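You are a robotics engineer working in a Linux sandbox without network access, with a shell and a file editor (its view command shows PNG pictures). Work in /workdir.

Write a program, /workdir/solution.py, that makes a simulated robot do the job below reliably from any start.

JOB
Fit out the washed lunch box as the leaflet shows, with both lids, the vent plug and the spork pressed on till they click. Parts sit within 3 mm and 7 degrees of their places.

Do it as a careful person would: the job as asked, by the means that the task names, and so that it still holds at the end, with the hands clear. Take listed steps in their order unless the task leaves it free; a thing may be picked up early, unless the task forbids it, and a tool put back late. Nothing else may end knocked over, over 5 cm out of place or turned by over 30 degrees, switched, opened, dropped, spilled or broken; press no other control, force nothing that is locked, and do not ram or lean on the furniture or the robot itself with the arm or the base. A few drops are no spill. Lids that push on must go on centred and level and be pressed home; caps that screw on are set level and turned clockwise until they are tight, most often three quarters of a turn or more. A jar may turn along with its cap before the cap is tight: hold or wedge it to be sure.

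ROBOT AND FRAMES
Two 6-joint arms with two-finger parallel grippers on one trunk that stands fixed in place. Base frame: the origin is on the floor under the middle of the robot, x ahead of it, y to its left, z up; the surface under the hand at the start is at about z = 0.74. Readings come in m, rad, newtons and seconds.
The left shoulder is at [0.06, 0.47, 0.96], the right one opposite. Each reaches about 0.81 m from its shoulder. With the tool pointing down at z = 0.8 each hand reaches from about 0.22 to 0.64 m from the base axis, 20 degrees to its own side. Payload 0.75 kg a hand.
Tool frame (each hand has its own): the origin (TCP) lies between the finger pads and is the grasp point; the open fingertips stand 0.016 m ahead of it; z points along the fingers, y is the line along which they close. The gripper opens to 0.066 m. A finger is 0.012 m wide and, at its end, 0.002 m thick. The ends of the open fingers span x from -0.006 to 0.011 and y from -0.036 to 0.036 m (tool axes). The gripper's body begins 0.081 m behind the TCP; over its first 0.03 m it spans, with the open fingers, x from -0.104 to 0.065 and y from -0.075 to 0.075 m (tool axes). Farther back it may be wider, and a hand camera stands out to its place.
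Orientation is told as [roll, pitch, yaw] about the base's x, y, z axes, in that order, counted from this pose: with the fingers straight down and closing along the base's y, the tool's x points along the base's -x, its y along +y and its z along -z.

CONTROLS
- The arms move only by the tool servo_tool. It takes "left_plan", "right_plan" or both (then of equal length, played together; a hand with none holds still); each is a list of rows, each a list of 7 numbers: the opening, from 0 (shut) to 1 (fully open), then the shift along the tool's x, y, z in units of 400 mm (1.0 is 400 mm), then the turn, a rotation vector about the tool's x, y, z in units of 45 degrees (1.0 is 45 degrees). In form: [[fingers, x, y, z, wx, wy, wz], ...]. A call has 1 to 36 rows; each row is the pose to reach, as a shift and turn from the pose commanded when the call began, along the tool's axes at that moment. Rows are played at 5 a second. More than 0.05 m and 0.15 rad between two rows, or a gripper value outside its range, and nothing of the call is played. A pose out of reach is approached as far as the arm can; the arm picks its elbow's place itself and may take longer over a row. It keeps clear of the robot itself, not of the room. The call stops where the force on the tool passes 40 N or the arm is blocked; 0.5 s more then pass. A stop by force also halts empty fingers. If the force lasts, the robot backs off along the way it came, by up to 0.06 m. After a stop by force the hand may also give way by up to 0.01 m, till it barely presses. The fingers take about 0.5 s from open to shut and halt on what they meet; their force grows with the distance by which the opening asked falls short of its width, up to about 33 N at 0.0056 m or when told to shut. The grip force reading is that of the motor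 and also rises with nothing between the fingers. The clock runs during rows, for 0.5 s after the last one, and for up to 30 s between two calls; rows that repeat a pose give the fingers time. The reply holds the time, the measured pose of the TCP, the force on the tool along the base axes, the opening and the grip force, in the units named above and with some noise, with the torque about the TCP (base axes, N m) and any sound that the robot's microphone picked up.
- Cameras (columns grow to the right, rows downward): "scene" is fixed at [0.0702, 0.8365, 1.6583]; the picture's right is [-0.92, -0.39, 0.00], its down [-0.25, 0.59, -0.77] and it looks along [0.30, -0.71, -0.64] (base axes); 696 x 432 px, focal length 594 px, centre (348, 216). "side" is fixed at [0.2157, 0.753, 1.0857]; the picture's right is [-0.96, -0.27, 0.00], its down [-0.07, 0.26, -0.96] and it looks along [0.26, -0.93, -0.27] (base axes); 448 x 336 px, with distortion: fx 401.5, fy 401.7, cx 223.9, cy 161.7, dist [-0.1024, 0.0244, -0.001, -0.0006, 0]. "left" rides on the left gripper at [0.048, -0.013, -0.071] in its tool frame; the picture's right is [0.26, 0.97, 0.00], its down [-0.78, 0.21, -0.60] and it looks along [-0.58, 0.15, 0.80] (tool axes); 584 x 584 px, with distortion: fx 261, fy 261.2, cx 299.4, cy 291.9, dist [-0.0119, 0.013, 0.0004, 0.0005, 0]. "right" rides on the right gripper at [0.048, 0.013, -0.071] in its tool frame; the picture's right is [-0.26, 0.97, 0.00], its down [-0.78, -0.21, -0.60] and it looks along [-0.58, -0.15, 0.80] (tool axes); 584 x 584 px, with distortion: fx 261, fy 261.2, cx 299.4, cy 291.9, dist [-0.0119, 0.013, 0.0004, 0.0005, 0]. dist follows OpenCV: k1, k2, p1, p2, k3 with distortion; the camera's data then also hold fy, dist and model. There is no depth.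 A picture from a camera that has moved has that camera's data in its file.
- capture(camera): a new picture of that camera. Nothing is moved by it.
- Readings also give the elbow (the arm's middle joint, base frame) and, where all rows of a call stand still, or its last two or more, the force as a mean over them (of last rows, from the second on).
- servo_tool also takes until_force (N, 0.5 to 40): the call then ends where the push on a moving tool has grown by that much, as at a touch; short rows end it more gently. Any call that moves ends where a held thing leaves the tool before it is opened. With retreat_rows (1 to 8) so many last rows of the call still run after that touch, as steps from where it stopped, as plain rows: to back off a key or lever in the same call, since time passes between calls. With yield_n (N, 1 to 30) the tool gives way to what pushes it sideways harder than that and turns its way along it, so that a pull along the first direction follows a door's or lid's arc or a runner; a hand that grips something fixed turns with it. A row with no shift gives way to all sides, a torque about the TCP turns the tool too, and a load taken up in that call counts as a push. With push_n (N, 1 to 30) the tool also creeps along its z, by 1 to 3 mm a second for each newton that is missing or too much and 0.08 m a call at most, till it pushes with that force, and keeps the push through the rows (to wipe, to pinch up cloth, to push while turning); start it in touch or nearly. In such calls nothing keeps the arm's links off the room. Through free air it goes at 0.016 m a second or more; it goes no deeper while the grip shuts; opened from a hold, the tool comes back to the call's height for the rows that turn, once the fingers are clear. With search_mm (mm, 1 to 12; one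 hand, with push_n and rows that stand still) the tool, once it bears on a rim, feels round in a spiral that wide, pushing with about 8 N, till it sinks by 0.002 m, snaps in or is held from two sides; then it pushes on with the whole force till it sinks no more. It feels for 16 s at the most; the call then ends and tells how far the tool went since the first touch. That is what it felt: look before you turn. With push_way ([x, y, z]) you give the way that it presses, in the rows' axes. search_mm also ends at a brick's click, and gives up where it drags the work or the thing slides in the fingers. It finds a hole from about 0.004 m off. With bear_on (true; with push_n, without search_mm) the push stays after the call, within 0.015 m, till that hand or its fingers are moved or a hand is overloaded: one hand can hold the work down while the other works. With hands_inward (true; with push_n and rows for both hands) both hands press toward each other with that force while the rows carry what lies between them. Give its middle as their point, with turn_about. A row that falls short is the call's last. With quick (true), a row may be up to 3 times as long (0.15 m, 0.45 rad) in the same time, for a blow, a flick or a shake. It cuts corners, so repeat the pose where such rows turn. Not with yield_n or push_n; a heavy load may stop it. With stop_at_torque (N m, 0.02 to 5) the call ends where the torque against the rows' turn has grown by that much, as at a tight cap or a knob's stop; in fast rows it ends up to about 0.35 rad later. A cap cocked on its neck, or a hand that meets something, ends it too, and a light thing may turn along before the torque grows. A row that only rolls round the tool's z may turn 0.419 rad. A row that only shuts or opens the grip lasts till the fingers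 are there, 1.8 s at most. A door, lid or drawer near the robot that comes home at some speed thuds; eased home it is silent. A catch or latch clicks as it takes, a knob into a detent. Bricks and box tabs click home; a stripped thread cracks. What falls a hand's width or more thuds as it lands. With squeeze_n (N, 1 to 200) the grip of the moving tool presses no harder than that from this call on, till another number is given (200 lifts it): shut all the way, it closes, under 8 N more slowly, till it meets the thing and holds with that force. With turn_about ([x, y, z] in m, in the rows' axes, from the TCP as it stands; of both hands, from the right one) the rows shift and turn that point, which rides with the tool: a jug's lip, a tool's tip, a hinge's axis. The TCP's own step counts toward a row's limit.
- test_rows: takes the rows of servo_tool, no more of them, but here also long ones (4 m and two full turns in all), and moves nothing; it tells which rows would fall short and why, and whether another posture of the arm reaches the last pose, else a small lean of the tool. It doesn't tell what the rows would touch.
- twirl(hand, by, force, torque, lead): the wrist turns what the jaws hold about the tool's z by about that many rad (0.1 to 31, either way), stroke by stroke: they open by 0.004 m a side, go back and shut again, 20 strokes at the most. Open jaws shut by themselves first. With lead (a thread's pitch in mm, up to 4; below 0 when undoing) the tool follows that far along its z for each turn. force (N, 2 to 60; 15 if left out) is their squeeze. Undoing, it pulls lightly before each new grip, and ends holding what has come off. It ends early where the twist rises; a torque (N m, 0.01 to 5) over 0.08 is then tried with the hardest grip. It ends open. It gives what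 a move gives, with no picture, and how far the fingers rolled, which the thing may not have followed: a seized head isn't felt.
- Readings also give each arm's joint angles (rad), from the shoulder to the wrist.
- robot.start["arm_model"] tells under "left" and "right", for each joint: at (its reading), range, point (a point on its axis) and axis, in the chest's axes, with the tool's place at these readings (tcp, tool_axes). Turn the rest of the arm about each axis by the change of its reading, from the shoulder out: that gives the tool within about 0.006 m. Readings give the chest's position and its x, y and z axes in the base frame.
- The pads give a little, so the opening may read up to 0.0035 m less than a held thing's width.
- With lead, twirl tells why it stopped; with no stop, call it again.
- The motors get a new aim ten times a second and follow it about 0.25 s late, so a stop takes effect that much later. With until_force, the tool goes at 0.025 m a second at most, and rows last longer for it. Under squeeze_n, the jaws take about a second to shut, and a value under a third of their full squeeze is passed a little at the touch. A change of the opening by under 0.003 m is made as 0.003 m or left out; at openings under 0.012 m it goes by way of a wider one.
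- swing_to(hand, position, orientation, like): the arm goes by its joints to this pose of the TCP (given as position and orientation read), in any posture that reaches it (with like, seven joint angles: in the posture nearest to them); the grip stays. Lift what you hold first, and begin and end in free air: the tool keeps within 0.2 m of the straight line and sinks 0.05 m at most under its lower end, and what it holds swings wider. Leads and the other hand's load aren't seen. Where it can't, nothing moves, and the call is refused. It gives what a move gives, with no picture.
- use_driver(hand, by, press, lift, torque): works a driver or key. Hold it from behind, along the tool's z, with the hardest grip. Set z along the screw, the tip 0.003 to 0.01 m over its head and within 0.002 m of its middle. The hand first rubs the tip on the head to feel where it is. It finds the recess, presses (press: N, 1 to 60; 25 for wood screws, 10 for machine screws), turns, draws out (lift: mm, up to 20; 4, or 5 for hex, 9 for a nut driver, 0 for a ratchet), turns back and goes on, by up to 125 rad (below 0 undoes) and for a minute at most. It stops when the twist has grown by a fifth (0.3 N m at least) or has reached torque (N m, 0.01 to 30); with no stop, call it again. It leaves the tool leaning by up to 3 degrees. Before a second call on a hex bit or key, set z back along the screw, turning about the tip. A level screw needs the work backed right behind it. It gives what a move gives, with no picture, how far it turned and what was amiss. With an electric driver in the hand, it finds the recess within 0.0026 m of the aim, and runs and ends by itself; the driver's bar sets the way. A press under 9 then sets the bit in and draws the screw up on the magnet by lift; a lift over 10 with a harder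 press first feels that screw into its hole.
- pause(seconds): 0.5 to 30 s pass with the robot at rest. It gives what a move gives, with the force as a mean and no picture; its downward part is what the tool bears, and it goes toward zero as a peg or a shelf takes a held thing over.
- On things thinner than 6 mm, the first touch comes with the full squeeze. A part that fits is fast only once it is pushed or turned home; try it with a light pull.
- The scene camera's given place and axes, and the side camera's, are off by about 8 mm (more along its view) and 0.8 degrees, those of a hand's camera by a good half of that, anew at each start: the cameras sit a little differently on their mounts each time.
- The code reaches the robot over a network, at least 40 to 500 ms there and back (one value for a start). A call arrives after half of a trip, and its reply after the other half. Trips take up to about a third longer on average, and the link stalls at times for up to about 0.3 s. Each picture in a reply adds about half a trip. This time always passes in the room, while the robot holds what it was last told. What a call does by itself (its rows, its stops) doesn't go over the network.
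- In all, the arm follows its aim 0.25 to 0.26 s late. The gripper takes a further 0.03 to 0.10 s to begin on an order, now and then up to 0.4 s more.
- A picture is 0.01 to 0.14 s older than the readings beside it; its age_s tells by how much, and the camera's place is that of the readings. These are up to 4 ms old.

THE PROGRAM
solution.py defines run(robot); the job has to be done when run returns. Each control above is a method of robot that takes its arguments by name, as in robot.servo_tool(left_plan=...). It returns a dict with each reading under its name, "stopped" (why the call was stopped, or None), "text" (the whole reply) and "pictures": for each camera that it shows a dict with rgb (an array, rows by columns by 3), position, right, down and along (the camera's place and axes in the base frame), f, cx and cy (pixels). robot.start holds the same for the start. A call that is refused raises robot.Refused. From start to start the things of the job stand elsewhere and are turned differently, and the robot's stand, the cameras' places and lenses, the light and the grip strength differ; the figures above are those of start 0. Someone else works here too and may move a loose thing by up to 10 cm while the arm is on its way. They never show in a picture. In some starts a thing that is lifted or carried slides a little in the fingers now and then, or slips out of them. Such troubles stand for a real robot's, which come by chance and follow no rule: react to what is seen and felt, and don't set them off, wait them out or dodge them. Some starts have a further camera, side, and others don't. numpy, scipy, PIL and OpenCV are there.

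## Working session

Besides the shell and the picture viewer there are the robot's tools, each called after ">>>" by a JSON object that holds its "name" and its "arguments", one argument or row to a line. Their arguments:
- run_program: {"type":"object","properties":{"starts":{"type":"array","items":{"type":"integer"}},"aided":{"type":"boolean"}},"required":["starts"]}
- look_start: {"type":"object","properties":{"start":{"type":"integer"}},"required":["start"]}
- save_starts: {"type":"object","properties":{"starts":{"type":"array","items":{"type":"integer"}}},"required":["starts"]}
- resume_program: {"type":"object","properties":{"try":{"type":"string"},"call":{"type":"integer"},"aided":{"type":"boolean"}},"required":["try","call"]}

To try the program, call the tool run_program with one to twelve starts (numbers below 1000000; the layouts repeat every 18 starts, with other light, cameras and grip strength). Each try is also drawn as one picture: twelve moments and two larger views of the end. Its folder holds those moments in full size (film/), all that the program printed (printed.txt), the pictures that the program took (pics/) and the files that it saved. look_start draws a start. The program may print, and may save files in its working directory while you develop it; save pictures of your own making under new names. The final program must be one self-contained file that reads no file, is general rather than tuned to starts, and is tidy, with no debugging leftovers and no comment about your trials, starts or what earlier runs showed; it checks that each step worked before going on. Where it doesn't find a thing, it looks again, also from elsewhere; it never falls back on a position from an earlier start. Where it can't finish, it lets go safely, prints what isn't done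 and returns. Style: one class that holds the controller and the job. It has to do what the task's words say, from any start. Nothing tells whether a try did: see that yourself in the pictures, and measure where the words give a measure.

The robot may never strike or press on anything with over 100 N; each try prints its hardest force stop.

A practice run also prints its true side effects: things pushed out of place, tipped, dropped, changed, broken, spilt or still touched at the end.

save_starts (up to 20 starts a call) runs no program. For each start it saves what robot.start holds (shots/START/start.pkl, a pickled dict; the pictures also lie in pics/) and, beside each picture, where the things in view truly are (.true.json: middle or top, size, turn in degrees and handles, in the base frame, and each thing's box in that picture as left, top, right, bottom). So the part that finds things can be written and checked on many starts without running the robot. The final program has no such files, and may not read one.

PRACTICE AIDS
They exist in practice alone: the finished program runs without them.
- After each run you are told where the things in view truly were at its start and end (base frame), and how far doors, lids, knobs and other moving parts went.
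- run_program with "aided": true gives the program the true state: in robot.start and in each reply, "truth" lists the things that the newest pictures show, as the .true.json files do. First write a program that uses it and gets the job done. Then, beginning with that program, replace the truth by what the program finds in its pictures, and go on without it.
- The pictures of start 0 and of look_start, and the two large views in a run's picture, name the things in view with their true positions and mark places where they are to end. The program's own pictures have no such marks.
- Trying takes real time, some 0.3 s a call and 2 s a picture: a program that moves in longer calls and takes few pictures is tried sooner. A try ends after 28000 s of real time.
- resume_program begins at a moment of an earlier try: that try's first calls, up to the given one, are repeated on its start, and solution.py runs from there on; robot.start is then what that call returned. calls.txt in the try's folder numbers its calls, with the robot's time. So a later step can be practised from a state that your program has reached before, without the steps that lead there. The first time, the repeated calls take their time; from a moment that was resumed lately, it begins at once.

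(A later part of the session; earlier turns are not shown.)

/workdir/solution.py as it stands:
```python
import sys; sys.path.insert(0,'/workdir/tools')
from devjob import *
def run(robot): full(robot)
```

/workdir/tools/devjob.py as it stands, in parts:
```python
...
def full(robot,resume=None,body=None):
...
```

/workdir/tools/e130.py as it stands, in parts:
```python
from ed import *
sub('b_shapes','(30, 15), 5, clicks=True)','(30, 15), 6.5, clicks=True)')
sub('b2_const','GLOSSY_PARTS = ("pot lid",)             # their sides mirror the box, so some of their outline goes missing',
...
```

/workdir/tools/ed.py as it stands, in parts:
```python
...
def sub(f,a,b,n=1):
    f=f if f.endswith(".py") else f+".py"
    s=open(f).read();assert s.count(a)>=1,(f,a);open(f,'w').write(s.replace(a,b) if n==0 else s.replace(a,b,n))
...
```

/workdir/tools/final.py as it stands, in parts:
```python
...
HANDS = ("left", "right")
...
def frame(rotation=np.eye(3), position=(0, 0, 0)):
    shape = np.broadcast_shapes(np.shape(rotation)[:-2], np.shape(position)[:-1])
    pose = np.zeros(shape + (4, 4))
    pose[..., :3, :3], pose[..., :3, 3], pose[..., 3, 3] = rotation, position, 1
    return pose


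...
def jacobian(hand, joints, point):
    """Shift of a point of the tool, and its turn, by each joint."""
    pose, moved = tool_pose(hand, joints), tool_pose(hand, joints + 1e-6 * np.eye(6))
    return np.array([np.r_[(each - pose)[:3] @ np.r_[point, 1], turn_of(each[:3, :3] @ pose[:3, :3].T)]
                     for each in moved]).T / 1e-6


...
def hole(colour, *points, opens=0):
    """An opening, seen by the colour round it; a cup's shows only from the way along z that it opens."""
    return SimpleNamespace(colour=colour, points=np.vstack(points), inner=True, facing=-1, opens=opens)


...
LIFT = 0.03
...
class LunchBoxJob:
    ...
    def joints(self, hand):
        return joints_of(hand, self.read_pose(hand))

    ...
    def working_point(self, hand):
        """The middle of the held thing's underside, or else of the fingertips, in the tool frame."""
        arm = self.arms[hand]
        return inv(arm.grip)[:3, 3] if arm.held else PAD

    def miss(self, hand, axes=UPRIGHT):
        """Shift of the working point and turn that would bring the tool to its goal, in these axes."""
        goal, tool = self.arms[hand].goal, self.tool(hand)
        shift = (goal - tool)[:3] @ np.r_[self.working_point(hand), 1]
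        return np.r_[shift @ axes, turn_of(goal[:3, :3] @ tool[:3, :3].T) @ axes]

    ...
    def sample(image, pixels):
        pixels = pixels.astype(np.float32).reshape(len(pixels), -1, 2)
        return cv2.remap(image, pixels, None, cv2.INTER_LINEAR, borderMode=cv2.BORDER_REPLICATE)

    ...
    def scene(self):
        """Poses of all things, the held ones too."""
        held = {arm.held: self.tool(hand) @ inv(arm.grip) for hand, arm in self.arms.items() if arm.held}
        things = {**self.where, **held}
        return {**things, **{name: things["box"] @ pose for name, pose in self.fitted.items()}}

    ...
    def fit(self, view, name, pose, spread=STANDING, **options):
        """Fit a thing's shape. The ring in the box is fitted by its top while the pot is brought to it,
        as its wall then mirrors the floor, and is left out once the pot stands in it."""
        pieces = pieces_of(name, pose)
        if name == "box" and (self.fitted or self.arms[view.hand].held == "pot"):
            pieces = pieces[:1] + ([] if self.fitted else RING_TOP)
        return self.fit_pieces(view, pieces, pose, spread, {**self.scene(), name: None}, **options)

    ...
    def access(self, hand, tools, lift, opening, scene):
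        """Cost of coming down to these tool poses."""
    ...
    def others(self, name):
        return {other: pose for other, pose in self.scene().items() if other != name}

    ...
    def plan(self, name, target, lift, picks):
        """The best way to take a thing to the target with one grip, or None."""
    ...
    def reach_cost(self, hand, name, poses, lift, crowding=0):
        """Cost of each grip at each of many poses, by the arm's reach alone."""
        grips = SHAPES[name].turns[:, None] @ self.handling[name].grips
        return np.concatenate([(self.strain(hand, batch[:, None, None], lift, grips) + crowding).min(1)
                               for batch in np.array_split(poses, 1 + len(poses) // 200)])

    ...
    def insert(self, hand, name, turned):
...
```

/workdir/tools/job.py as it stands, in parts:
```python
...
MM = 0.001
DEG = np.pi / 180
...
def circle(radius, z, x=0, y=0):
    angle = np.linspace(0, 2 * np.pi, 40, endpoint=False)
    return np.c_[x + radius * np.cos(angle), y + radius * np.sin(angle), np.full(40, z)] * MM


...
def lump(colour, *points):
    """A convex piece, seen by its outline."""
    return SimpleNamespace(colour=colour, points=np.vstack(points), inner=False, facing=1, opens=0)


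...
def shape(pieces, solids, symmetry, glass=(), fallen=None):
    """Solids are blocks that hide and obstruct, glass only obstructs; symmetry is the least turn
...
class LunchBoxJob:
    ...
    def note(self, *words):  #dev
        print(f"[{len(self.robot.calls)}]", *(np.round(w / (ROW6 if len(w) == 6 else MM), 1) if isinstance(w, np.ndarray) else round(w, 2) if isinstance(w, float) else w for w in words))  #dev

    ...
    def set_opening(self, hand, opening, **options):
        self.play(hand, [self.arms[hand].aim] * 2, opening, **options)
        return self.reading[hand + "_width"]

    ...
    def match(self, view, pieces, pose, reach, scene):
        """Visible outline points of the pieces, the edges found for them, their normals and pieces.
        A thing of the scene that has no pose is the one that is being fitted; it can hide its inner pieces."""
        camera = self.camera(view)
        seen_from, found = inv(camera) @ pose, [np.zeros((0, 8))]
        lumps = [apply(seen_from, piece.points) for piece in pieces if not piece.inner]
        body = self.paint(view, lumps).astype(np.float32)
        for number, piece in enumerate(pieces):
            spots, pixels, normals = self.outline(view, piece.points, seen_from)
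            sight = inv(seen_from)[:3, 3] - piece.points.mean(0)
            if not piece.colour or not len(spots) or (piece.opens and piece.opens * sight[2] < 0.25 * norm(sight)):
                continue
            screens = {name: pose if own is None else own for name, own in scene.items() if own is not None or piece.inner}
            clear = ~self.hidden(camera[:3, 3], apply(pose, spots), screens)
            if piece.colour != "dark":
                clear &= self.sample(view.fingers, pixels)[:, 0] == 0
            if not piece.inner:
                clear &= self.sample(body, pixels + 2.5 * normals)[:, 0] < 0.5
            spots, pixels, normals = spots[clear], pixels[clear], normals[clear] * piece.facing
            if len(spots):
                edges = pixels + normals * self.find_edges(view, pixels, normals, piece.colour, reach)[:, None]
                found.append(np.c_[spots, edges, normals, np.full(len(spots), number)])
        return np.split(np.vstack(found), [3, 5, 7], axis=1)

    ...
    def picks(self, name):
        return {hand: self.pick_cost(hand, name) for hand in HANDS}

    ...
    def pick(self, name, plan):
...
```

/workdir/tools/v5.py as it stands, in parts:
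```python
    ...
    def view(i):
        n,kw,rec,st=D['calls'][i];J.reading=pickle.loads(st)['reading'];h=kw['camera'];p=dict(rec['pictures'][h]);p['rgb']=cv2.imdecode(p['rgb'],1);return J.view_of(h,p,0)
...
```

```bash
cd /workdir/tools; sed -n 1680,2060p final.py
```

```text
        self.move(hand, *(self.within_reach(hand, pose) for pose in poses))

    def track_veiled_box(self, view, afresh):
        """Update the box's pose from its outline, which shows faintly through the held lid."""
        seen_from, box = inv(self.camera(view)) @ self.scene()["lid"], flatten(self.where["box"], TABLE)
        opaque = self.paint(view, [apply(seen_from, piece.points) for piece in SHAPES["lid"].pieces])
        view.fingers = view.fingers | cv2.dilate(opaque, np.ones((21, 21), np.uint8))
        shifts = (0, -5 * MM, 5 * MM) if afresh else (0,)
        fit = max((self.fit_pieces(view, VEILED_BOX, box @ level(x, y, 0), STANDING if afresh else UNMOVED,
                                   self.others("box"), reaches=(8 if afresh else 4, 4, 2.5))
                   for x in shifts for y in shifts), key=lambda fit: fit.merit)
        if not self.credible("box", fit) or fit.doubt[:2].max() > 0.6 * MM:
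            return False
        self.where["box"] = fit.pose
        return True

    def beacon(self):
        """The thing by which the box is located."""
        return "lid" if "lid" in self.fitted else "box"

    def sight(self, hand, afresh=False, jostled=False):
        """Look at the held part and its host; tells whether the part has slid in the fingers.
        Close to its place the part may hide the host."""
        view, name = self.look(hand), self.arms[hand].held
        slid, host = self.check_grip(view, jostled), self.beacon()
        close = (self.scene()[name] - self.seat_pose(name))[2, 3] < SEATS[name].stops[0] - 0.008
        if name == "lid":
            seen = close or self.track_veiled_box(view, afresh)
        else:
            seen = self.track(view, host, 0 if close else 0.03 if afresh else 0.012) or close
        if not seen and (afresh or name not in BULKY_PARTS):
            raise RuntimeError(f"the {host} is not where it was")
        return slid

    def line_up(self, hand, offset, height, tolerance, jostled=False):
        """Hold the part at this height over its place, as the camera sees the two."""
        arm = self.arms[hand]
        for _ in range(4):
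            self.approach(hand, raised(self.seat_pose(arm.held) @ offset, height) @ arm.grip, tolerance)
            self.sight(hand, jostled=jostled)
            arm.goal = raised(self.seat_pose(arm.held) @ offset, height) @ arm.grip
            miss = self.miss(hand)
            if norm(miss[:2]) < 2.5 * tolerance and norm(miss[3:]) < 3 * DEG:
                self.lower(hand, arm.goal, tolerance)
                return
        raise RuntimeError(f"the {arm.held} does not line up with its place")

    def height_over_seat(self, hand):
        """How far the held part's underside is above its place; a tilt counts for a little,
        as the part may give in the fingers."""
        name = self.arms[hand].held
        corners = grid((-500, 500), (-500, 500), 0) * SHAPES[name].size
        heights = apply(inv(self.seat_pose(name)) @ self.scene()[name], corners)[:, 2]
        return min(heights.max(), heights.mean() + 0.0012 + 0.1 * (name in DIVIDERS))

    def slide_in(self, hand, offset, jostled):
        """Bring the part down to its place, looking on the way; tells whether it got there."""
        arm, place = self.arms[hand], SEATS[self.arms[hand].held]

        def goal(height, skew=0.0):
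            return raised(self.seat_pose(arm.held) @ offset @ frame(about(2, skew)), height) @ arm.grip

        if place.skew:
            skew = max((-place.skew, place.skew), key=lambda skew: self.slack(hand, goal(place.stops[0], skew)))
            self.line_up(hand, offset @ frame(about(2, skew)), place.stops[0], 1 * MM, jostled)
            if not self.lower(hand, goal(place.stops[1], skew), 1 * MM, 0.005) or self.sight(hand):
                return False
            self.move(hand, goal(place.stops[1]))
            if self.sight(hand):
                return False
            self.lower(hand, goal(place.stops[1]), 0.6 * MM, 0.003)
            if self.lower(hand, goal(0.03), 1.5 * MM, 0.003):
                self.lower(hand, goal(place.drop or -0.008), 3 * MM, 0.005)
        else:
            self.line_up(hand, offset, place.stops[0], 1.5 * MM, jostled)
            self.line_up(hand, offset, place.stops[1], 0.7 * MM)
            self.lower(hand, goal(-0.008), 3 * MM, 0.003)
            self.check_grip(self.look(hand), jostled=True)
        return self.height_over_seat(hand) < place.within

    def press(self, hand, most, travel):
        """Push down, harder and harder and yielding to the sides, till it clicks or the tool has sunk too far."""
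        arm, snaps, start = self.arms[hand], self.snaps, self.tool(hand)[2, 3]
        give = jacobian(hand, self.joints(hand), self.working_point(hand))[:3] / STIFFNESS
        for _ in range(20):
            *sideways, upward = self.reading[hand + "_wrist_force"]
            wanted = most - upward
            if self.snaps > snaps or wanted < 1 or self.tool(hand)[2, 3] < start - travel:
                break
            push = np.r_[0.6 * np.array(sideways), -min(wanted, 5 if wanted > 14 else 2.5)]
            if not self.follow(hand, [arm.aim + push @ give]):
                break
        self.relax(hand)

    def release(self, hand):
        """Let go and draw the hand up."""
        arm, how = self.arms[hand], self.handling[self.arms[hand].held]
        self.relax(hand)
        arm.held = arm.grip = None
        self.set_opening(hand, how.width + how.release)
        self.rise(hand, 0.045)
        arm.goal = raised(arm.goal, 0.045)

    def push_home(self, name):
        """Press with the fingertips on the top of a part that has entered its place; a round one is
        kept level by holding them apart."""
        tools, opening = self.scene()[name] @ PRESSING[name], 0 if SHAPES[name].symmetry else 0.4 * SHAPES[name].size[0]
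        costs = {hand: self.access(hand, tools, LIFT, opening, self.others(name)) + 8 * ramp(-tools[:, 2, 2], 1, 0.7)
                 + 0.2 * norm(tools - self.arms[hand].goal, axis=(1, 2)) for hand in HANDS}
        hand = min(costs, key=lambda hand: costs[hand].min())
        if np.isinf(costs[hand].min()):
            raise RuntimeError(f"the {name} cannot be pressed")
        arm, spot, snaps = self.arms[hand], PRESSING[name][costs[hand].argmin()], self.snaps
        self.pushes[name] += 1
        self.set_opening(hand, opening)
        self.travel(hand, raised(self.scene()[name] @ spot, LIFT))
        if not self.track(self.look(hand), self.beacon()):
            raise RuntimeError(f"the {self.beacon()} is not where it was")
        goal = self.scene()[name] @ spot
        self.approach(hand, raised(goal, 0.009), 1 * MM)
        self.lower(hand, raised(goal, -0.008 - SEATS[name].drop), 3 * MM, 0.003)
        if self.miss(hand)[2] < -0.012 - SEATS[name].drop - SEATS[name].within:
            raise RuntimeError(f"something is in the way over the {name}")
        self.press(hand, 38 if SEATS[name].clicks else 10, 0.006)
        self.rise(hand, LIFT)
        arm.goal = raised(goal, LIFT)
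        if self.snaps > snaps:
            self.clicked.add(name)

    def click_in(self, hand, retried):
        """Press the held part on; tells whether it can be let go. Short of a click that is so when it is
        deep enough to stay by itself, or when the fingers only slide down the pot lid."""
        snaps = self.snaps
        self.press(hand, 34, self.height_over_seat(hand) + 0.003)
        if self.snaps > snaps or (self.arms[hand].held == "pot lid" and self.height_over_seat(hand) < -1 * MM):
            return True
        self.check_grip(self.look(hand), jostled=True)
        return self.height_over_seat(hand) < (4.5 if retried else 2.2) * MM

    def insert(self, hand, name, turned):
        place, snaps = SEATS[name], self.snaps
        for attempt, (x, y) in enumerate(((0, 0), (0, 0), (0, 1.5), (0, -1.5), (1.5, 0), (-1.5, 0))):
            if not attempt or name in BULKY_PARTS:
                hover = raised(self.seat_pose(name) @ turned, place.stops[0])
                aside = 0.04 * (hover @ self.arms[hand].grip)[:3, 0] * (1, 1, 0) * (name in BULKY_PARTS)
                self.carry(hand, frame(position=aside) @ hover)
                self.sight(hand, afresh=True, jostled=attempt > 0)
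            entered = self.slide_in(hand, level(x * MM, y * MM, 0) @ turned, attempt > 0)
            if self.snaps > snaps or (entered and (not place.clicks or self.click_in(hand, attempt > 0))):
                break
            self.rise(hand, place.stops[0] + 0.008 - (self.scene()[name] - self.seat_pose(name))[2, 3])
        else:
            raise RuntimeError(f"the {name} does not go into its place")
        self.release(hand)
        self.fitted[name], self.pushes[name] = inv(self.where["box"]) @ self.seat_pose(name), 0
        if self.snaps > snaps:
            self.clicked.add(name)

    def measure(self, name, roll=0.0):
        """Look how a part lies in its place; tells whether it is there. A divider, which may have
        jammed in its guides, is looked at from the side."""
        seat, jams = self.seat_pose(name), [(0, 0)]
        target = seat[:3, 3] + (0, 0, 0.03)
        hand = min(HANDS, key=lambda hand: norm(target - self.arms[hand].goal[:3, 3]))
        if name in DIVIDERS:
            outward = target - SHOULDER[hand]
            target = target - 0.08 * np.sign(outward @ seat[:3, 1]) * np.cos(roll) * seat[:3, 1]
            roll = wrap(2 * (yaw_of(seat) - np.arctan2(outward[1], outward[0]))) / 2
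            jams += [(height, tilt) for height in (3, 6, 9, 12, 16) for tilt in (0, -5, 5)]
        view = self.look_at(hand, target, 0.17, roll=roll)
        if not self.track(view, self.beacon(), 0.03):
            raise RuntimeError(f"the {self.beacon()} is not where it was")
        seat = self.seat_pose(name)
        fits = [self.fit(view, name, raised(seat, height * MM) @ frame(about(1, tilt * DEG)),
                         GUIDED if name in DIVIDERS else SEATED, reaches=(4, 3, 2.5)) for height, tilt in jams]
        if name not in DIVIDERS:
            fits.append(self.search(view, name, seat, 0.015, spread=SEATED * (4, 4, 1, 1, 1, 3)))
        fit = max(fits, key=lambda fit: fit.merit * (1.15 if fit is fits[0] else 1))
        if fit.support < 0.4 or fit.count < 12:
            return False
        if name not in self.clicked:
            self.fitted[name] = inv(self.where["box"]) @ fit.pose
        return True

    def is_near_seat(self, name, shift, height, angle):
        """Whether a part is within this shift, height and angle of its place."""
        offsets = inv(self.seat_pose(name) @ SHAPES[name].turns) @ self.scene()[name]
        twist = abs(yaw_of(offsets)).min() if SHAPES[name].symmetry else 0
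        return (norm(offsets[0, :2, 3]) < shift and abs(offsets[0, 2, 3]) < height
                and np.hypot(twist, lean_of(offsets[0])) < angle)

    def set_down(self, hand, target):
        """Lower the held thing from above the target till it rests, and let it go."""
        name, goal = self.arms[hand].held, target @ self.arms[hand].grip
        self.approach(hand, raised(goal, 0.008), 2 * MM)
        self.lower(hand, raised(goal, -0.008), 4 * MM, 0.003)
        self.release(hand)
        self.lay(name, target)

    def shift(self, name, target, plan):
        """Take a thing to another place on the table, and see where it has come to rest."""
        self.pick(name, plan)
        self.carry(plan.hand, target @ plan.turn)
        self.check_grip(self.look(plan.hand))
        self.set_down(plan.hand, target @ plan.turn)
        if name in self.shaken or not self.track(self.look(plan.hand), name):
            self.locate(name)

    def tow(self, plan):
        """Draw the rack along by a divider that stands between its pegs."""
        hand, arm, how = plan.hand, self.arms[plan.hand], self.handling[plan.name]
        self.straddle(hand, plan.name, plan.grip)
        start = self.where[plan.name]
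        width = self.set_opening(hand, 0)
        if self.holds(hand):
            self.rise(hand, 0.004)
            for share in (0.25, 0.5, 0.75, 1):
                self.move(hand, start @ level(0, share * plan.way, 0.004, share * plan.yaw) @ plan.grip)
            self.lower(hand, raised(arm.goal, -0.004), 4 * MM, 0.003)
            shift = flatten(self.tool(hand) @ inv(plan.grip), start[2, 3]) @ inv(start)
            self.where.update({name: shift @ self.where[name] for name in (*self.racked(), "rack")})
        self.relax(hand)
        self.set_opening(hand, how.width + how.gap)
        self.rise(hand, LIFT)
        arm.goal = raised(arm.goal, LIFT)

    # ------------------------------------------------------------ the job

    def bring_rack_in_reach(self):
        """Draw the rack nearer if its dividers are hard to get at; tells whether it was moved."""
        tows = 0
        while tows < 2 and "rack" in self.where and self.rack_cost(np.eye(4)) >= 5:
            for name in ("rack", *self.racked()):
                self.locate(name)
            self.rack_home = self.where["rack"] if self.rack_home is None else self.rack_home
            plan = self.plan_towing()
            if not plan:
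                break
            self.tow(plan)
            tows += 1
        return tows > 0

    def put_aside(self, name, box):
        """Take a part to a spot that is handy for going on with it, and clear of the box's place;
        tells whether there was a way to."""
        spot, plan = (self.righting_place if self.has_fallen(name) else self.resting_place)(name, box)
        if plan:
            self.shift(name, spot, plan)
        return plan is not None

    def arrange(self):
        """Bring the rack and the box to where the arms can work with them; tells whether anything was moved."""
        towed = self.bring_rack_in_reach()
        place, in_the_way = self.work_place()
        if place is None:
            return towed
        for name in in_the_way:
            self.locate(name)
            if not self.put_aside(name, place):
                raise RuntimeError(f"the {name} cannot be cleared away")
        self.locate("box")
        plan = self.plan("box", place, LIFT, self.picks("box"))
        if not plan:
            raise RuntimeError("the box is out of reach")
        self.shift("box", place, plan)
        return True

    def prepare(self, name):
        """Plan how to fit a part, standing it up and moving it or the box first where that is needed."""
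        moved = False
        for _ in range(6):
            unfit = self.has_fallen(name) and name not in DIVIDERS
            plan = None if unfit else self.plan_fitting(name)
            handy = name in SMALL_PARTS and not moved
            if plan and (plan.cost < 6 or not handy):
                return plan
            if (handy or self.has_fallen(name)) and self.put_aside(name, self.where["box"]):
                moved = not unfit
            elif plan:
                return plan
            elif self.arrange():
                moved = False
            else:
                break
        raise RuntimeError(f"the {name} is out of reach")

    def sits(self, name):
        return name in self.clicked if SEATS[name].clicks else self.is_near_seat(name, 2.5 * MM, 2.5 * MM, 5 * DEG)

    def has_entered(self, name):
        return name in PRESSING and self.is_near_seat(name, 3.5 * MM, SEATS[name].within + 2 * MM, 10 * DEG)

    def fit_part(self, name):
        """Put a part in, press it home where that is needed, and see that it sits. One that does not
        yield to pressing is taken out and put in anew."""
        if name not in self.fitted:
            self.locate(name)
            if self.sits(name) or self.has_entered(name) and not (self.pushes[name] > 1 and self.plan_fitting(name)):
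                self.fitted[name] = inv(self.where["box"]) @ self.where.pop(name)
        if name not in self.fitted:
            plan = self.prepare(name)
            self.pick(name, plan)
            if self.has_fallen(name):
                self.pass_on(name, plan)
            self.insert(next(hand for hand in HANDS if self.arms[hand].held), name, plan.turn)
        for pushes in range(3):
            if not (self.measure(name) or self.measure(name, np.pi) or name in self.clicked):
                self.shaken.add(name)
                break
            if self.sits(name):
                self.fitted[name] = inv(self.where["box"]) @ self.seat_pose(name)
                self.done.append(name)
                return
            if pushes == 2 or not self.has_entered(name):
                break
            self.push_home(name)
        self.lay(name, self.where["box"] @ self.fitted.pop(name))
        raise RuntimeError(f"the {name} does not sit in its place")

    def let_go(self):
        """After a setback, draw the hands up, and put back what is still held."""
        for hand, arm in self.arms.items():
            if arm.held and not self.holds(hand):
                name, arm.held = arm.held, None
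                self.shaken.add(name)
                self.lay(name, flatten(self.tool(hand) @ inv(arm.grip), TABLE))
            if not arm.held:
                self.set_opening(hand, min(self.reading[hand + "_width"] + 0.01, FULL_OPENING))
            if self.tool(hand)[2, 3] < SAFE_HEIGHT - 0.04:
                self.rise(hand, 0.04)
                arm.goal = self.tool(hand)
            if arm.held:
                self.carry(hand, arm.source)
                self.set_down(hand, arm.source)

    def persist(self, step, *arguments):
        for attempt in range(7):
            try:
                if attempt:
                    self.let_go()
                    self.locate(self.beacon())
                return step(*arguments)
            except (RuntimeError, self.robot.Refused) as setback:
                print(f"Setback: {setback}")
                self.mishaps += [arm.goal for arm in self.arms.values()]
        raise RuntimeError("too many setbacks")

    def run(self):
        try:
            self.survey()
            self.persist(self.arrange)
            for name in SEATS:
                self.persist(self.fit_part, name)
            print("The lunch box is fitted out.")
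        except (RuntimeError, self.robot.Refused) as trouble:
            print(f"Given up, {trouble}. Not done:", ", ".join(name for name in SEATS if name not in self.done))
        self.withdraw()

    def withdraw(self):
        """Get both hands empty and clear of the table."""
        for _ in range(3):
            try:
                self.let_go()
                for hand in HANDS:
                    self.transfer(hand, PARKED[hand])
                return
            except (RuntimeError, self.robot.Refused) as setback:
                print(f"Setback: {setback}")


def run(robot):
    LunchBoxJob(robot).run()
```

```bash
cd /workdir/tools; cat build.sh clean.py; cat > unused.py <<'E'
import ast,re,sys,collections
src=open('final.py').read();t=ast.parse(src)
loads=collections.Counter()
for n in ast.walk(t):
    if isinstance(n,ast.Name) and isinstance(n.ctx,ast.Load): loads[n.id]+=1
    if isinstance(n,ast.Attribute) and isinstance(n.ctx,ast.Load): loads[n.attr]+=1
    if isinstance(n,ast.Constant) and isinstance(n.value,str): loads[n.value]+=1
for n in t.body:
    if isinstance(n,ast.Assign):
        for x in ast.walk(n.targets[0]):
            if isinstance(x,ast.Name) and not loads[x.id]: print('unused global',x.id)
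for n in ast.walk(t):
    if isinstance(n,ast.FunctionDef):
        if not loads[n.name]: print('unused fn',n.name)
        st={x.id for x in ast.walk(n) if isinstance(x,ast.Name) and isinstance(x.ctx,ast.Store)}|{a.arg for a in n.args.args}
        ld={x.id for x in ast.walk(n) if isinstance(x,ast.Name) and isinstance(x.ctx,ast.Load)}
        for v in st-ld-{'_','self'}: print('unused local',n.name,v)
    if isinstance(n,ast.Attribute) and isinstance(n.ctx,ast.Store) and not loads[n.attr]: print('unused attr',n.attr)
    if isinstance(n,ast.Call) and getattr(n.func,'id','')=='SimpleNamespace':
        for k in n.keywords:
            if k.arg and not loads[k.arg]: print('unused field',k.arg)
print('long lines',[(i+1,len(l)) for i,l in enumerate(src.split('\n')) if len(l)>125])
E
python unused.py; grep -n "print\|open(\|#dev\|start " final.py
```

```text
cd /workdir/src; cat $(ls [a-z]*_*.py | sort -t_ -k1,1) > /workdir/tools/job.py
"""the self-contained program"""
import re
s=open('/workdir/tools/job.py').read()
s=re.sub(r'        return self\.view_of\(hand, picture.*#dev\n\n    def view_of.*#dev\n','',s)
s=re.sub(r'        return self\.judge\(.*#dev\n\n    def judge.*#dev\n','',s)
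s=''.join(l for l in s.splitlines(True) if not l.rstrip().endswith('#dev'))
s=re.sub(r'\n{3,}(?=    )','\n\n',s)
s=s.rstrip()+'\n\n\ndef run(robot):\n    LunchBoxJob(robot).run()\n'
open('/workdir/tools/final.py','w').write(s)
unused fn __init__
unused local fit_pieces numbers
unused local tow width
long lines [(263, 128), (1391, 130)]
715:            near, far = (low - start) / (ends - start + 1e-12), (high - start) / (ends - start + 1e-12)
998:        start = self.arms[hand].goal
1345:        """Gap between the footprints of two things, at least."""
1558:            start = raised(pads, -drop * MM) @ frame(about(1, tilt * DEG))
1559:            fit = self.fit(view, arm.held, start @ inv(pads) @ believed, spread, pivot=start, reaches=reaches)
1762:        arm, snaps, start = self.arms[hand], self.snaps, self.tool(hand)[2, 3]
1767:            if self.snaps > snaps or wanted < 1 or self.tool(hand)[2, 3] < start - travel:
1892:        start = self.where[plan.name]
1897:                self.move(hand, start @ level(0, share * plan.way, 0.004, share * plan.yaw) @ plan.grip)
2023:                print(f"Setback: {setback}")
2033:            print("The lunch box is fitted out.")
2035:            print(f"Given up, {trouble}. Not done:", ", ".join(name for name in SEATS if name not in self.done))
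2047:                print(f"Setback: {setback}")
```

```bash
cd /workdir/src; grep -n "numbers\|number" *.py | cut -c1-220; grep -n "width = self.set_opening(hand, 0)" -A2 *.py | cut -c1-200; tail -5 b2_const.py; head -3 c_core.py; sed -n 263p ../tools/final.py; sed -n 1391p ../tools/final.py; cat ../tools/ed.py; grep -n "numbers" ../tools/devjob.py ../tools/off.py ../tools/show.py ../tools/pm.py
```

```text
c_core.py:375:        for number, piece in enumerate(pieces):
c_core.py:389:                found.append(np.c_[spots, edges, normals, np.full(len(spots), number)])
c_core.py:400:            spots, edges, normals, numbers = self.match(view, pieces, pivot @ nudge(step[:6]) @ inner, reach, scene)
c_core.py:416:        vars(fit).update(agrees=abs(miss) < 1.1, numbers=numbers[:, 0], edges=edges, bleed=step[6])  #dev
f_hand.py:97:        width = self.set_opening(hand, 0)
f_hand.py-98-        tilt = turn_of((inv(goal) @ self.tool(hand))[:3, :3])[1]
f_hand.py-99-        self.note("closed", width / MM, np.r_[along], tilt / DEG, self.reading[hand + "_gripper_force"])  #dev
--
f_hand.py:389:        width = self.set_opening(hand, 0)
f_hand.py-390-        self.note("tow", width / MM, plan.way / MM, plan.yaw / DEG)  #dev
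f_hand.py-391-        if self.holds(hand):
SEATED = np.array([1.5 * MM, 1.5 * MM, 0.5 * MM, 0.2 * DEG, 0.2 * DEG, 2 * DEG])
PICKED = np.array([1.2 * MM, 0.6 * MM, 0.8 * MM, 0.6 * DEG, 0.7 * DEG, 0.7 * DEG])
SLIPPED = np.array([1.0 * MM, 0.3 * MM, 1.0 * MM, 0.1 * DEG, 0.7 * DEG, 0.1 * DEG])
PASSED = np.array([2 * MM, 2 * MM, 2 * MM, 0.4 * DEG, 0.4 * DEG, 0.4 * DEG])
ROW6 = np.array([MM] * 3 + [DEG] * 3)  #dev

class LunchBoxJob:
    def __init__(self, robot):
    "plug": shape([lump("pink", circle(10, 8.7), circle(10, 20)), lump("pink", circle(3.5, 0), circle(5.5, 2), circle(5.5, 9))],
            picks = np.zeros_like(puts) if name in in_the_way else np.array([pick.min(0) for pick in future.picks(name).values()])
import re,os
os.chdir('/workdir/src')
def sub(f,a,b,n=1):
    f=f if f.endswith(".py") else f+".py"
    s=open(f).read();assert s.count(a)>=1,(f,a);open(f,'w').write(s.replace(a,b) if n==0 else s.replace(a,b,n))
def fn(f,name,new):
    f=f if f.endswith(".py") else f+".py"
    s=open(f).read();m=re.search(r'(    @staticmethod\n)?    def %s\(.*?(?=\n    (?:@staticmethod\n    )?def |\n    # ----|\Z)'%name,s,re.S);assert m,name
    open(f,'w').write(s[:m.start()]+new.strip('\n')+'\n'+s[m.end():] if new else s[:m.start()]+s[m.end()+1:])
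```

```bash
cd /workdir/tools; cp -r ../src ../src_ctx16; cat > e140.py <<'E'
from ed import *
sub('c_core','''found = inv(camera) @ pose, [np.zeros((0, 8))]''','''found = inv(camera) @ pose, [np.zeros((0, 7))]''')
sub('c_core','for number, piece in enumerate(pieces):','for piece in pieces:')
sub('c_core','found.append(np.c_[spots, edges, normals, np.full(len(spots), number)])','found.append(np.c_[spots, edges, normals])')
sub('c_core','np.split(np.vstack(found), [3, 5, 7], axis=1)','np.split(np.vstack(found), [3, 5], axis=1)')
sub('c_core','the edges found for them, their normals and pieces.','the edges found for them, and their normals.')
sub('c_core','spots, edges, normals, numbers = self.match','spots, edges, normals = self.match')
sub('c_core','numbers=numbers[:, 0], ','')
sub('f_hand','''        width = self.set_opening(hand, 0)
        self.note("tow", width / MM,''','''        self.set_opening(hand, 0)
        self.note("tow",''')
sub('b_shapes','''    "plug": shape([lump("pink", circle(10, 8.7), circle(10, 20)), lump("pink", circle(3.5, 0), circle(5.5, 2), circle(5.5, 9))],''',
'''    "plug": shape([lump("pink", circle(10, 8.7), circle(10, 20)),
                   lump("pink", circle(3.5, 0), circle(5.5, 2), circle(5.5, 9))],''')
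sub('e_plan','''            picks = np.zeros_like(puts) if name in in_the_way else np.array([pick.min(0) for pick in future.picks(name).values()])''',
'''            picks = (np.zeros_like(puts) if name in in_the_way
                     else np.array([pick.min(0) for pick in future.picks(name).values()]))''')
sub('b2_const','ROW6 = np.array([MM] * 3 + [DEG] * 3)  #dev\n','ROW6 = np.array([MM] * 3 + [DEG] * 3)  #dev\n\n')
E
python e140.py; grep -n "\.numbers\|\.match(" ../src/*.py *.py | grep -v "^job.py\|^final" | cut -c1-160 | head; sh build.sh; python clean.py; python unused.py; grep -n -B4 "^class" final.py; python -c "
import ast;ast.parse(open('final.py').read())"; awk 'length>120' final.py | wc -l
```

```text
../src/c_core.py:400:            spots, edges, normals = self.match(view, pieces, pivot @ nudge(step[:6]) @ inner, reach, scene)
g1.py:8:        m=re.match(r'\[(\d+)\] grip '+name+r' (\d+) ([\d.]+) \[(.*?)\]',l)
g13.py:6:        m=re.match(r'\[(\d+)\] (.*)',l)
job_043.py:762:            spots, edges, normals, numbers = self.match(view, pieces, pivot @ nudge(step[:6]) @ inner, reach, scene)
job_078.py:796:            spots, edges, normals, numbers = self.match(view, pieces, pivot @ nudge(step[:6]) @ inner, reach, scene)
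job_081.py:796:            spots, edges, normals, numbers = self.match(view, pieces, pivot @ nudge(step[:6]) @ inner, reach, scene)
meas.py:15:            s,e,nn,num=J.match(v,pcs,T,reach,{name:T});ok=np.isfinite(e[:,0]);M.append((undist(J,v,e[ok]),num[ok,0].astype(int),inv(J.camera(v))))
st1.py:7:        m=re.match(r'\[\d+\] ===== (?!aside)(.*?) (left|right) (\S+) (\S+)',l)
st1.py:13:        m=re.match(r'\[\d+\] grip .*? (\d+) (\d\.\d+) ',l)
st1.py:16:        m=re.match(r'\[\d+\] sunk (\S+)',l)
unused fn __init__
long lines []
395-SLIPPED = np.array([1.0 * MM, 0.3 * MM, 1.0 * MM, 0.1 * DEG, 0.7 * DEG, 0.1 * DEG])
396-PASSED = np.array([2 * MM, 2 * MM, 2 * MM, 0.4 * DEG, 0.4 * DEG, 0.4 * DEG])
397-
398-
399:class LunchBoxJob:
13
```

```bash
cd /workdir/tools; awk 'length>120 {print FILENAME":"FNR": "$0}' ../src/*.py | grep -v "#dev"
```

```text
../src/b_shapes.py:21:                      fallen=[lump("red", circle(22.5, 0), circle(22.5, 12)), hole("bright", circle(19.7, 0), opens=-1)]),
../src/c_core.py:31:             cast=np.ones(3, np.float32), errors=np.zeros(15), mount_seen=np.zeros(6), mount_weight=np.diag(1 / MOUNT_SPREAD))
../src/c_core.py:172:         slopes = weights[:, None] * np.kron(np.eye(2), axes.T) @ jacobian(hand, self.joints(hand), self.working_point(hand))
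../src/c_core.py:188:                 short, force = step - height - self.miss(hand, axes)[2], self.reading[hand + "_wrist_force"] @ axes[:, 2]
../src/c_core.py:365:         offset = offsets[peak] + 0.5 * np.clip(0.5 * (before - after) / np.minimum(before - 2 * top + after, -1e-9), -1, 1)
../src/c_core.py:380:             screens = {name: pose if own is None else own for name, own in scene.items() if own is not None or piece.inner}
../src/d_survey.py:54:             unseen = ((pixels < 0) | (pixels > view.image.shape[1::-1])).any(-1) | (self.sample(view.fingers, pixels) > 0)
../src/e_plan.py:219:         onward = [(rests[hand] + tidy + self.reach_cost(hand, name, seat, SEATS[name].stops[0])).min(1) for hand in HANDS]
../src/e_plan.py:250:             reach = np.min([(picks[hand].min(0) + self.reach_cost(hand, name, spots, LIFT)).min(1) for hand in HANDS], 0)
../src/e_plan.py:284:         picks = {hand: (self.access(hand, tools, LIFT, how.width + how.gap, self.others(name)) + 200 * tilts ** 2).ravel()
../src/f_hand.py:45:             fit.merit = fit.count * fit.support * (1 - 0.003 * abs(drop) - 0.005 * abs(tilt) - 0.05 * (drop * tilt != 0))
../src/f_hand.py:131:             self.move(plan.taker, *(self.scene()[name] @ grip @ frame(position=(0, 0, -back)) for back in (0.07, 0.035)))
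../src/f_hand.py:148:         taker.source = spots[np.argmin(cost + self.access(plan.taker, spots @ taker.grip, LIFT, opening, self.others(name)))]
```

```bash
cd /workdir/tools; cp final.py final_pre141.py; cat > e141.py <<'E'
from ed import *
sub('b_shapes','''fallen=[lump("red", circle(22.5, 0), circle(22.5, 12)), hole("bright"''','''fallen=[lump("red", circle(22.5, 0), circle(22.5, 12)),
                             hole("bright"''')
sub('c_core','''errors=np.zeros(15), mount_seen=''','''errors=np.zeros(15),
            mount_seen=''')
sub('c_core','''        slopes = weights[:, None] * np.kron(np.eye(2), axes.T) @ jacobian(hand, self.joints(hand), self.working_point(hand))''',
'''        slopes = (weights[:, None] * np.kron(np.eye(2), axes.T)
                  @ jacobian(hand, self.joints(hand), self.working_point(hand)))''')
sub('c_core','''                short, force = step - height - self.miss(hand, axes)[2], self.reading[hand + "_wrist_force"] @ axes[:, 2]''',
'''                short = step - height - self.miss(hand, axes)[2]
                force = self.reading[hand + "_wrist_force"] @ axes[:, 2]''')
sub('c_core','''        offset = offsets[peak] + 0.5 * np.clip(0.5 * (before - after) / np.minimum(before - 2 * top + after, -1e-9), -1, 1)''',
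'''        curvature = np.minimum(before - 2 * top + after, -1e-9)
        offset = offsets[peak] + 0.5 * np.clip(0.5 * (before - after) / curvature, -1, 1)''')
sub('c_core','''own for name, own in scene.items() if own is not None or piece.inner}''','''own for name, own in scene.items()
                       if own is not None or piece.inner}''')
sub('d_survey','''            unseen = ((pixels < 0) | (pixels > view.image.shape[1::-1])).any(-1) | (self.sample(view.fingers, pixels) > 0)
            shade[unseen] = np.nan''','''            outside = ((pixels < 0) | (pixels > view.image.shape[1::-1])).any(-1)
            shade[outside | (self.sample(view.fingers, pixels) > 0)] = np.nan''')
sub('e_plan','''SEATS[name].stops[0])).min(1) for hand in HANDS]''','''SEATS[name].stops[0])).min(1)
                  for hand in HANDS]''')
sub('e_plan','''self.reach_cost(hand, name, spots, LIFT)).min(1) for hand in HANDS], 0)
            order''','''self.reach_cost(hand, name, spots, LIFT)).min(1)
                            for hand in HANDS], 0)
            order''')
sub('e_plan','''self.others(name)) + 200 * tilts ** 2).ravel()
                 for hand in HANDS}''','''self.others(name))
                        + 200 * tilts ** 2).ravel() for hand in HANDS}''')
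sub('f_hand','''            fit.merit = fit.count * fit.support * (1 - 0.003 * abs(drop) - 0.005 * abs(tilt) - 0.05 * (drop * tilt != 0))''',
'''            likelihood = 1 - 0.003 * abs(drop) - 0.005 * abs(tilt) - 0.05 * (drop * tilt != 0)
            fit.merit = fit.count * fit.support * likelihood''')
sub('f_hand','''frame(position=(0, 0, -back)) for back in (0.07, 0.035)))''','''frame(position=(0, 0, -back))
                                    for back in (0.07, 0.035)))''')
sub('f_hand','''        taker.source = spots[np.argmin(cost + self.access(plan.taker, spots @ taker.grip, LIFT, opening, self.others(name)))]''',
'''        cost += self.access(plan.taker, spots @ taker.grip, LIFT, opening, self.others(name))
        taker.source = spots[cost.argmin()]''')
E
python e141.py; sh build.sh; python clean.py; python unused.py; diff final_pre141.py final.py; awk 'length>120' final.py | wc -l; cp final.py ../solution.py; cp final.py final_083.py; python -c "
import sys;sys.path.insert(0,'/workdir');import solution;print('ok')"
```

```text
unused fn __init__
long lines []
249c249,250
<                      fallen=[lump("red", circle(22.5, 0), circle(22.5, 12)), hole("bright", circle(19.7, 0), opens=-1)]),
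---
>                      fallen=[lump("red", circle(22.5, 0), circle(22.5, 12)),
>                              hole("bright", circle(19.7, 0), opens=-1)]),
425c426,427
<             cast=np.ones(3, np.float32), errors=np.zeros(15), mount_seen=np.zeros(6), mount_weight=np.diag(1 / MOUNT_SPREAD))
---
>             cast=np.ones(3, np.float32), errors=np.zeros(15),
>             mount_seen=np.zeros(6), mount_weight=np.diag(1 / MOUNT_SPREAD))
563c565,566
<         slopes = weights[:, None] * np.kron(np.eye(2), axes.T) @ jacobian(hand, self.joints(hand), self.working_point(hand))
---
>         slopes = (weights[:, None] * np.kron(np.eye(2), axes.T)
>                   @ jacobian(hand, self.joints(hand), self.working_point(hand)))
579c582,583
<                 short, force = step - height - self.miss(hand, axes)[2], self.reading[hand + "_wrist_force"] @ axes[:, 2]
---
>                 short = step - height - self.miss(hand, axes)[2]
>                 force = self.reading[hand + "_wrist_force"] @ axes[:, 2]
751c755,756
<         offset = offsets[peak] + 0.5 * np.clip(0.5 * (before - after) / np.minimum(before - 2 * top + after, -1e-9), -1, 1)
---
>         curvature = np.minimum(before - 2 * top + after, -1e-9)
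>         offset = offsets[peak] + 0.5 * np.clip(0.5 * (before - after) / curvature, -1, 1)
766c771,772
<             screens = {name: pose if own is None else own for name, own in scene.items() if own is not None or piece.inner}
---
>             screens = {name: pose if own is None else own for name, own in scene.items()
>                        if own is not None or piece.inner}
949,950c955,956
<             unseen = ((pixels < 0) | (pixels > view.image.shape[1::-1])).any(-1) | (self.sample(view.fingers, pixels) > 0)
<             shade[unseen] = np.nan
---
>             outside = ((pixels < 0) | (pixels > view.image.shape[1::-1])).any(-1)
>             shade[outside | (self.sample(view.fingers, pixels) > 0)] = np.nan
1440c1446,1447
<         onward = [(rests[hand] + tidy + self.reach_cost(hand, name, seat, SEATS[name].stops[0])).min(1) for hand in HANDS]
---
>         onward = [(rests[hand] + tidy + self.reach_cost(hand, name, seat, SEATS[name].stops[0])).min(1)
>                   for hand in HANDS]
1471c1478,1479
<             reach = np.min([(picks[hand].min(0) + self.reach_cost(hand, name, spots, LIFT)).min(1) for hand in HANDS], 0)
---
>             reach = np.min([(picks[hand].min(0) + self.reach_cost(hand, name, spots, LIFT)).min(1)
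>                             for hand in HANDS], 0)
1505,1506c1513,1514
<         picks = {hand: (self.access(hand, tools, LIFT, how.width + how.gap, self.others(name)) + 200 * tilts ** 2).ravel()
<                  for hand in HANDS}
---
>         picks = {hand: (self.access(hand, tools, LIFT, how.width + how.gap, self.others(name))
>                         + 200 * tilts ** 2).ravel() for hand in HANDS}
1563c1571,1572
<             fit.merit = fit.count * fit.support * (1 - 0.003 * abs(drop) - 0.005 * abs(tilt) - 0.05 * (drop * tilt != 0))
---
>             likelihood = 1 - 0.003 * abs(drop) - 0.005 * abs(tilt) - 0.05 * (drop * tilt != 0)
>             fit.merit = fit.count * fit.support * likelihood
1646c1655,1656
<             self.move(plan.taker, *(self.scene()[name] @ grip @ frame(position=(0, 0, -back)) for back in (0.07, 0.035)))
---
>             self.move(plan.taker, *(self.scene()[name] @ grip @ frame(position=(0, 0, -back))
>                                     for back in (0.07, 0.035)))
1662c1672,1673
<         taker.source = spots[np.argmin(cost + self.access(plan.taker, spots @ taker.grip, LIFT, opening, self.others(name)))]
---
>         cost += self.access(plan.taker, spots @ taker.grip, LIFT, opening, self.others(name))
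>         taker.source = spots[cost.argmin()]
0
ok
```

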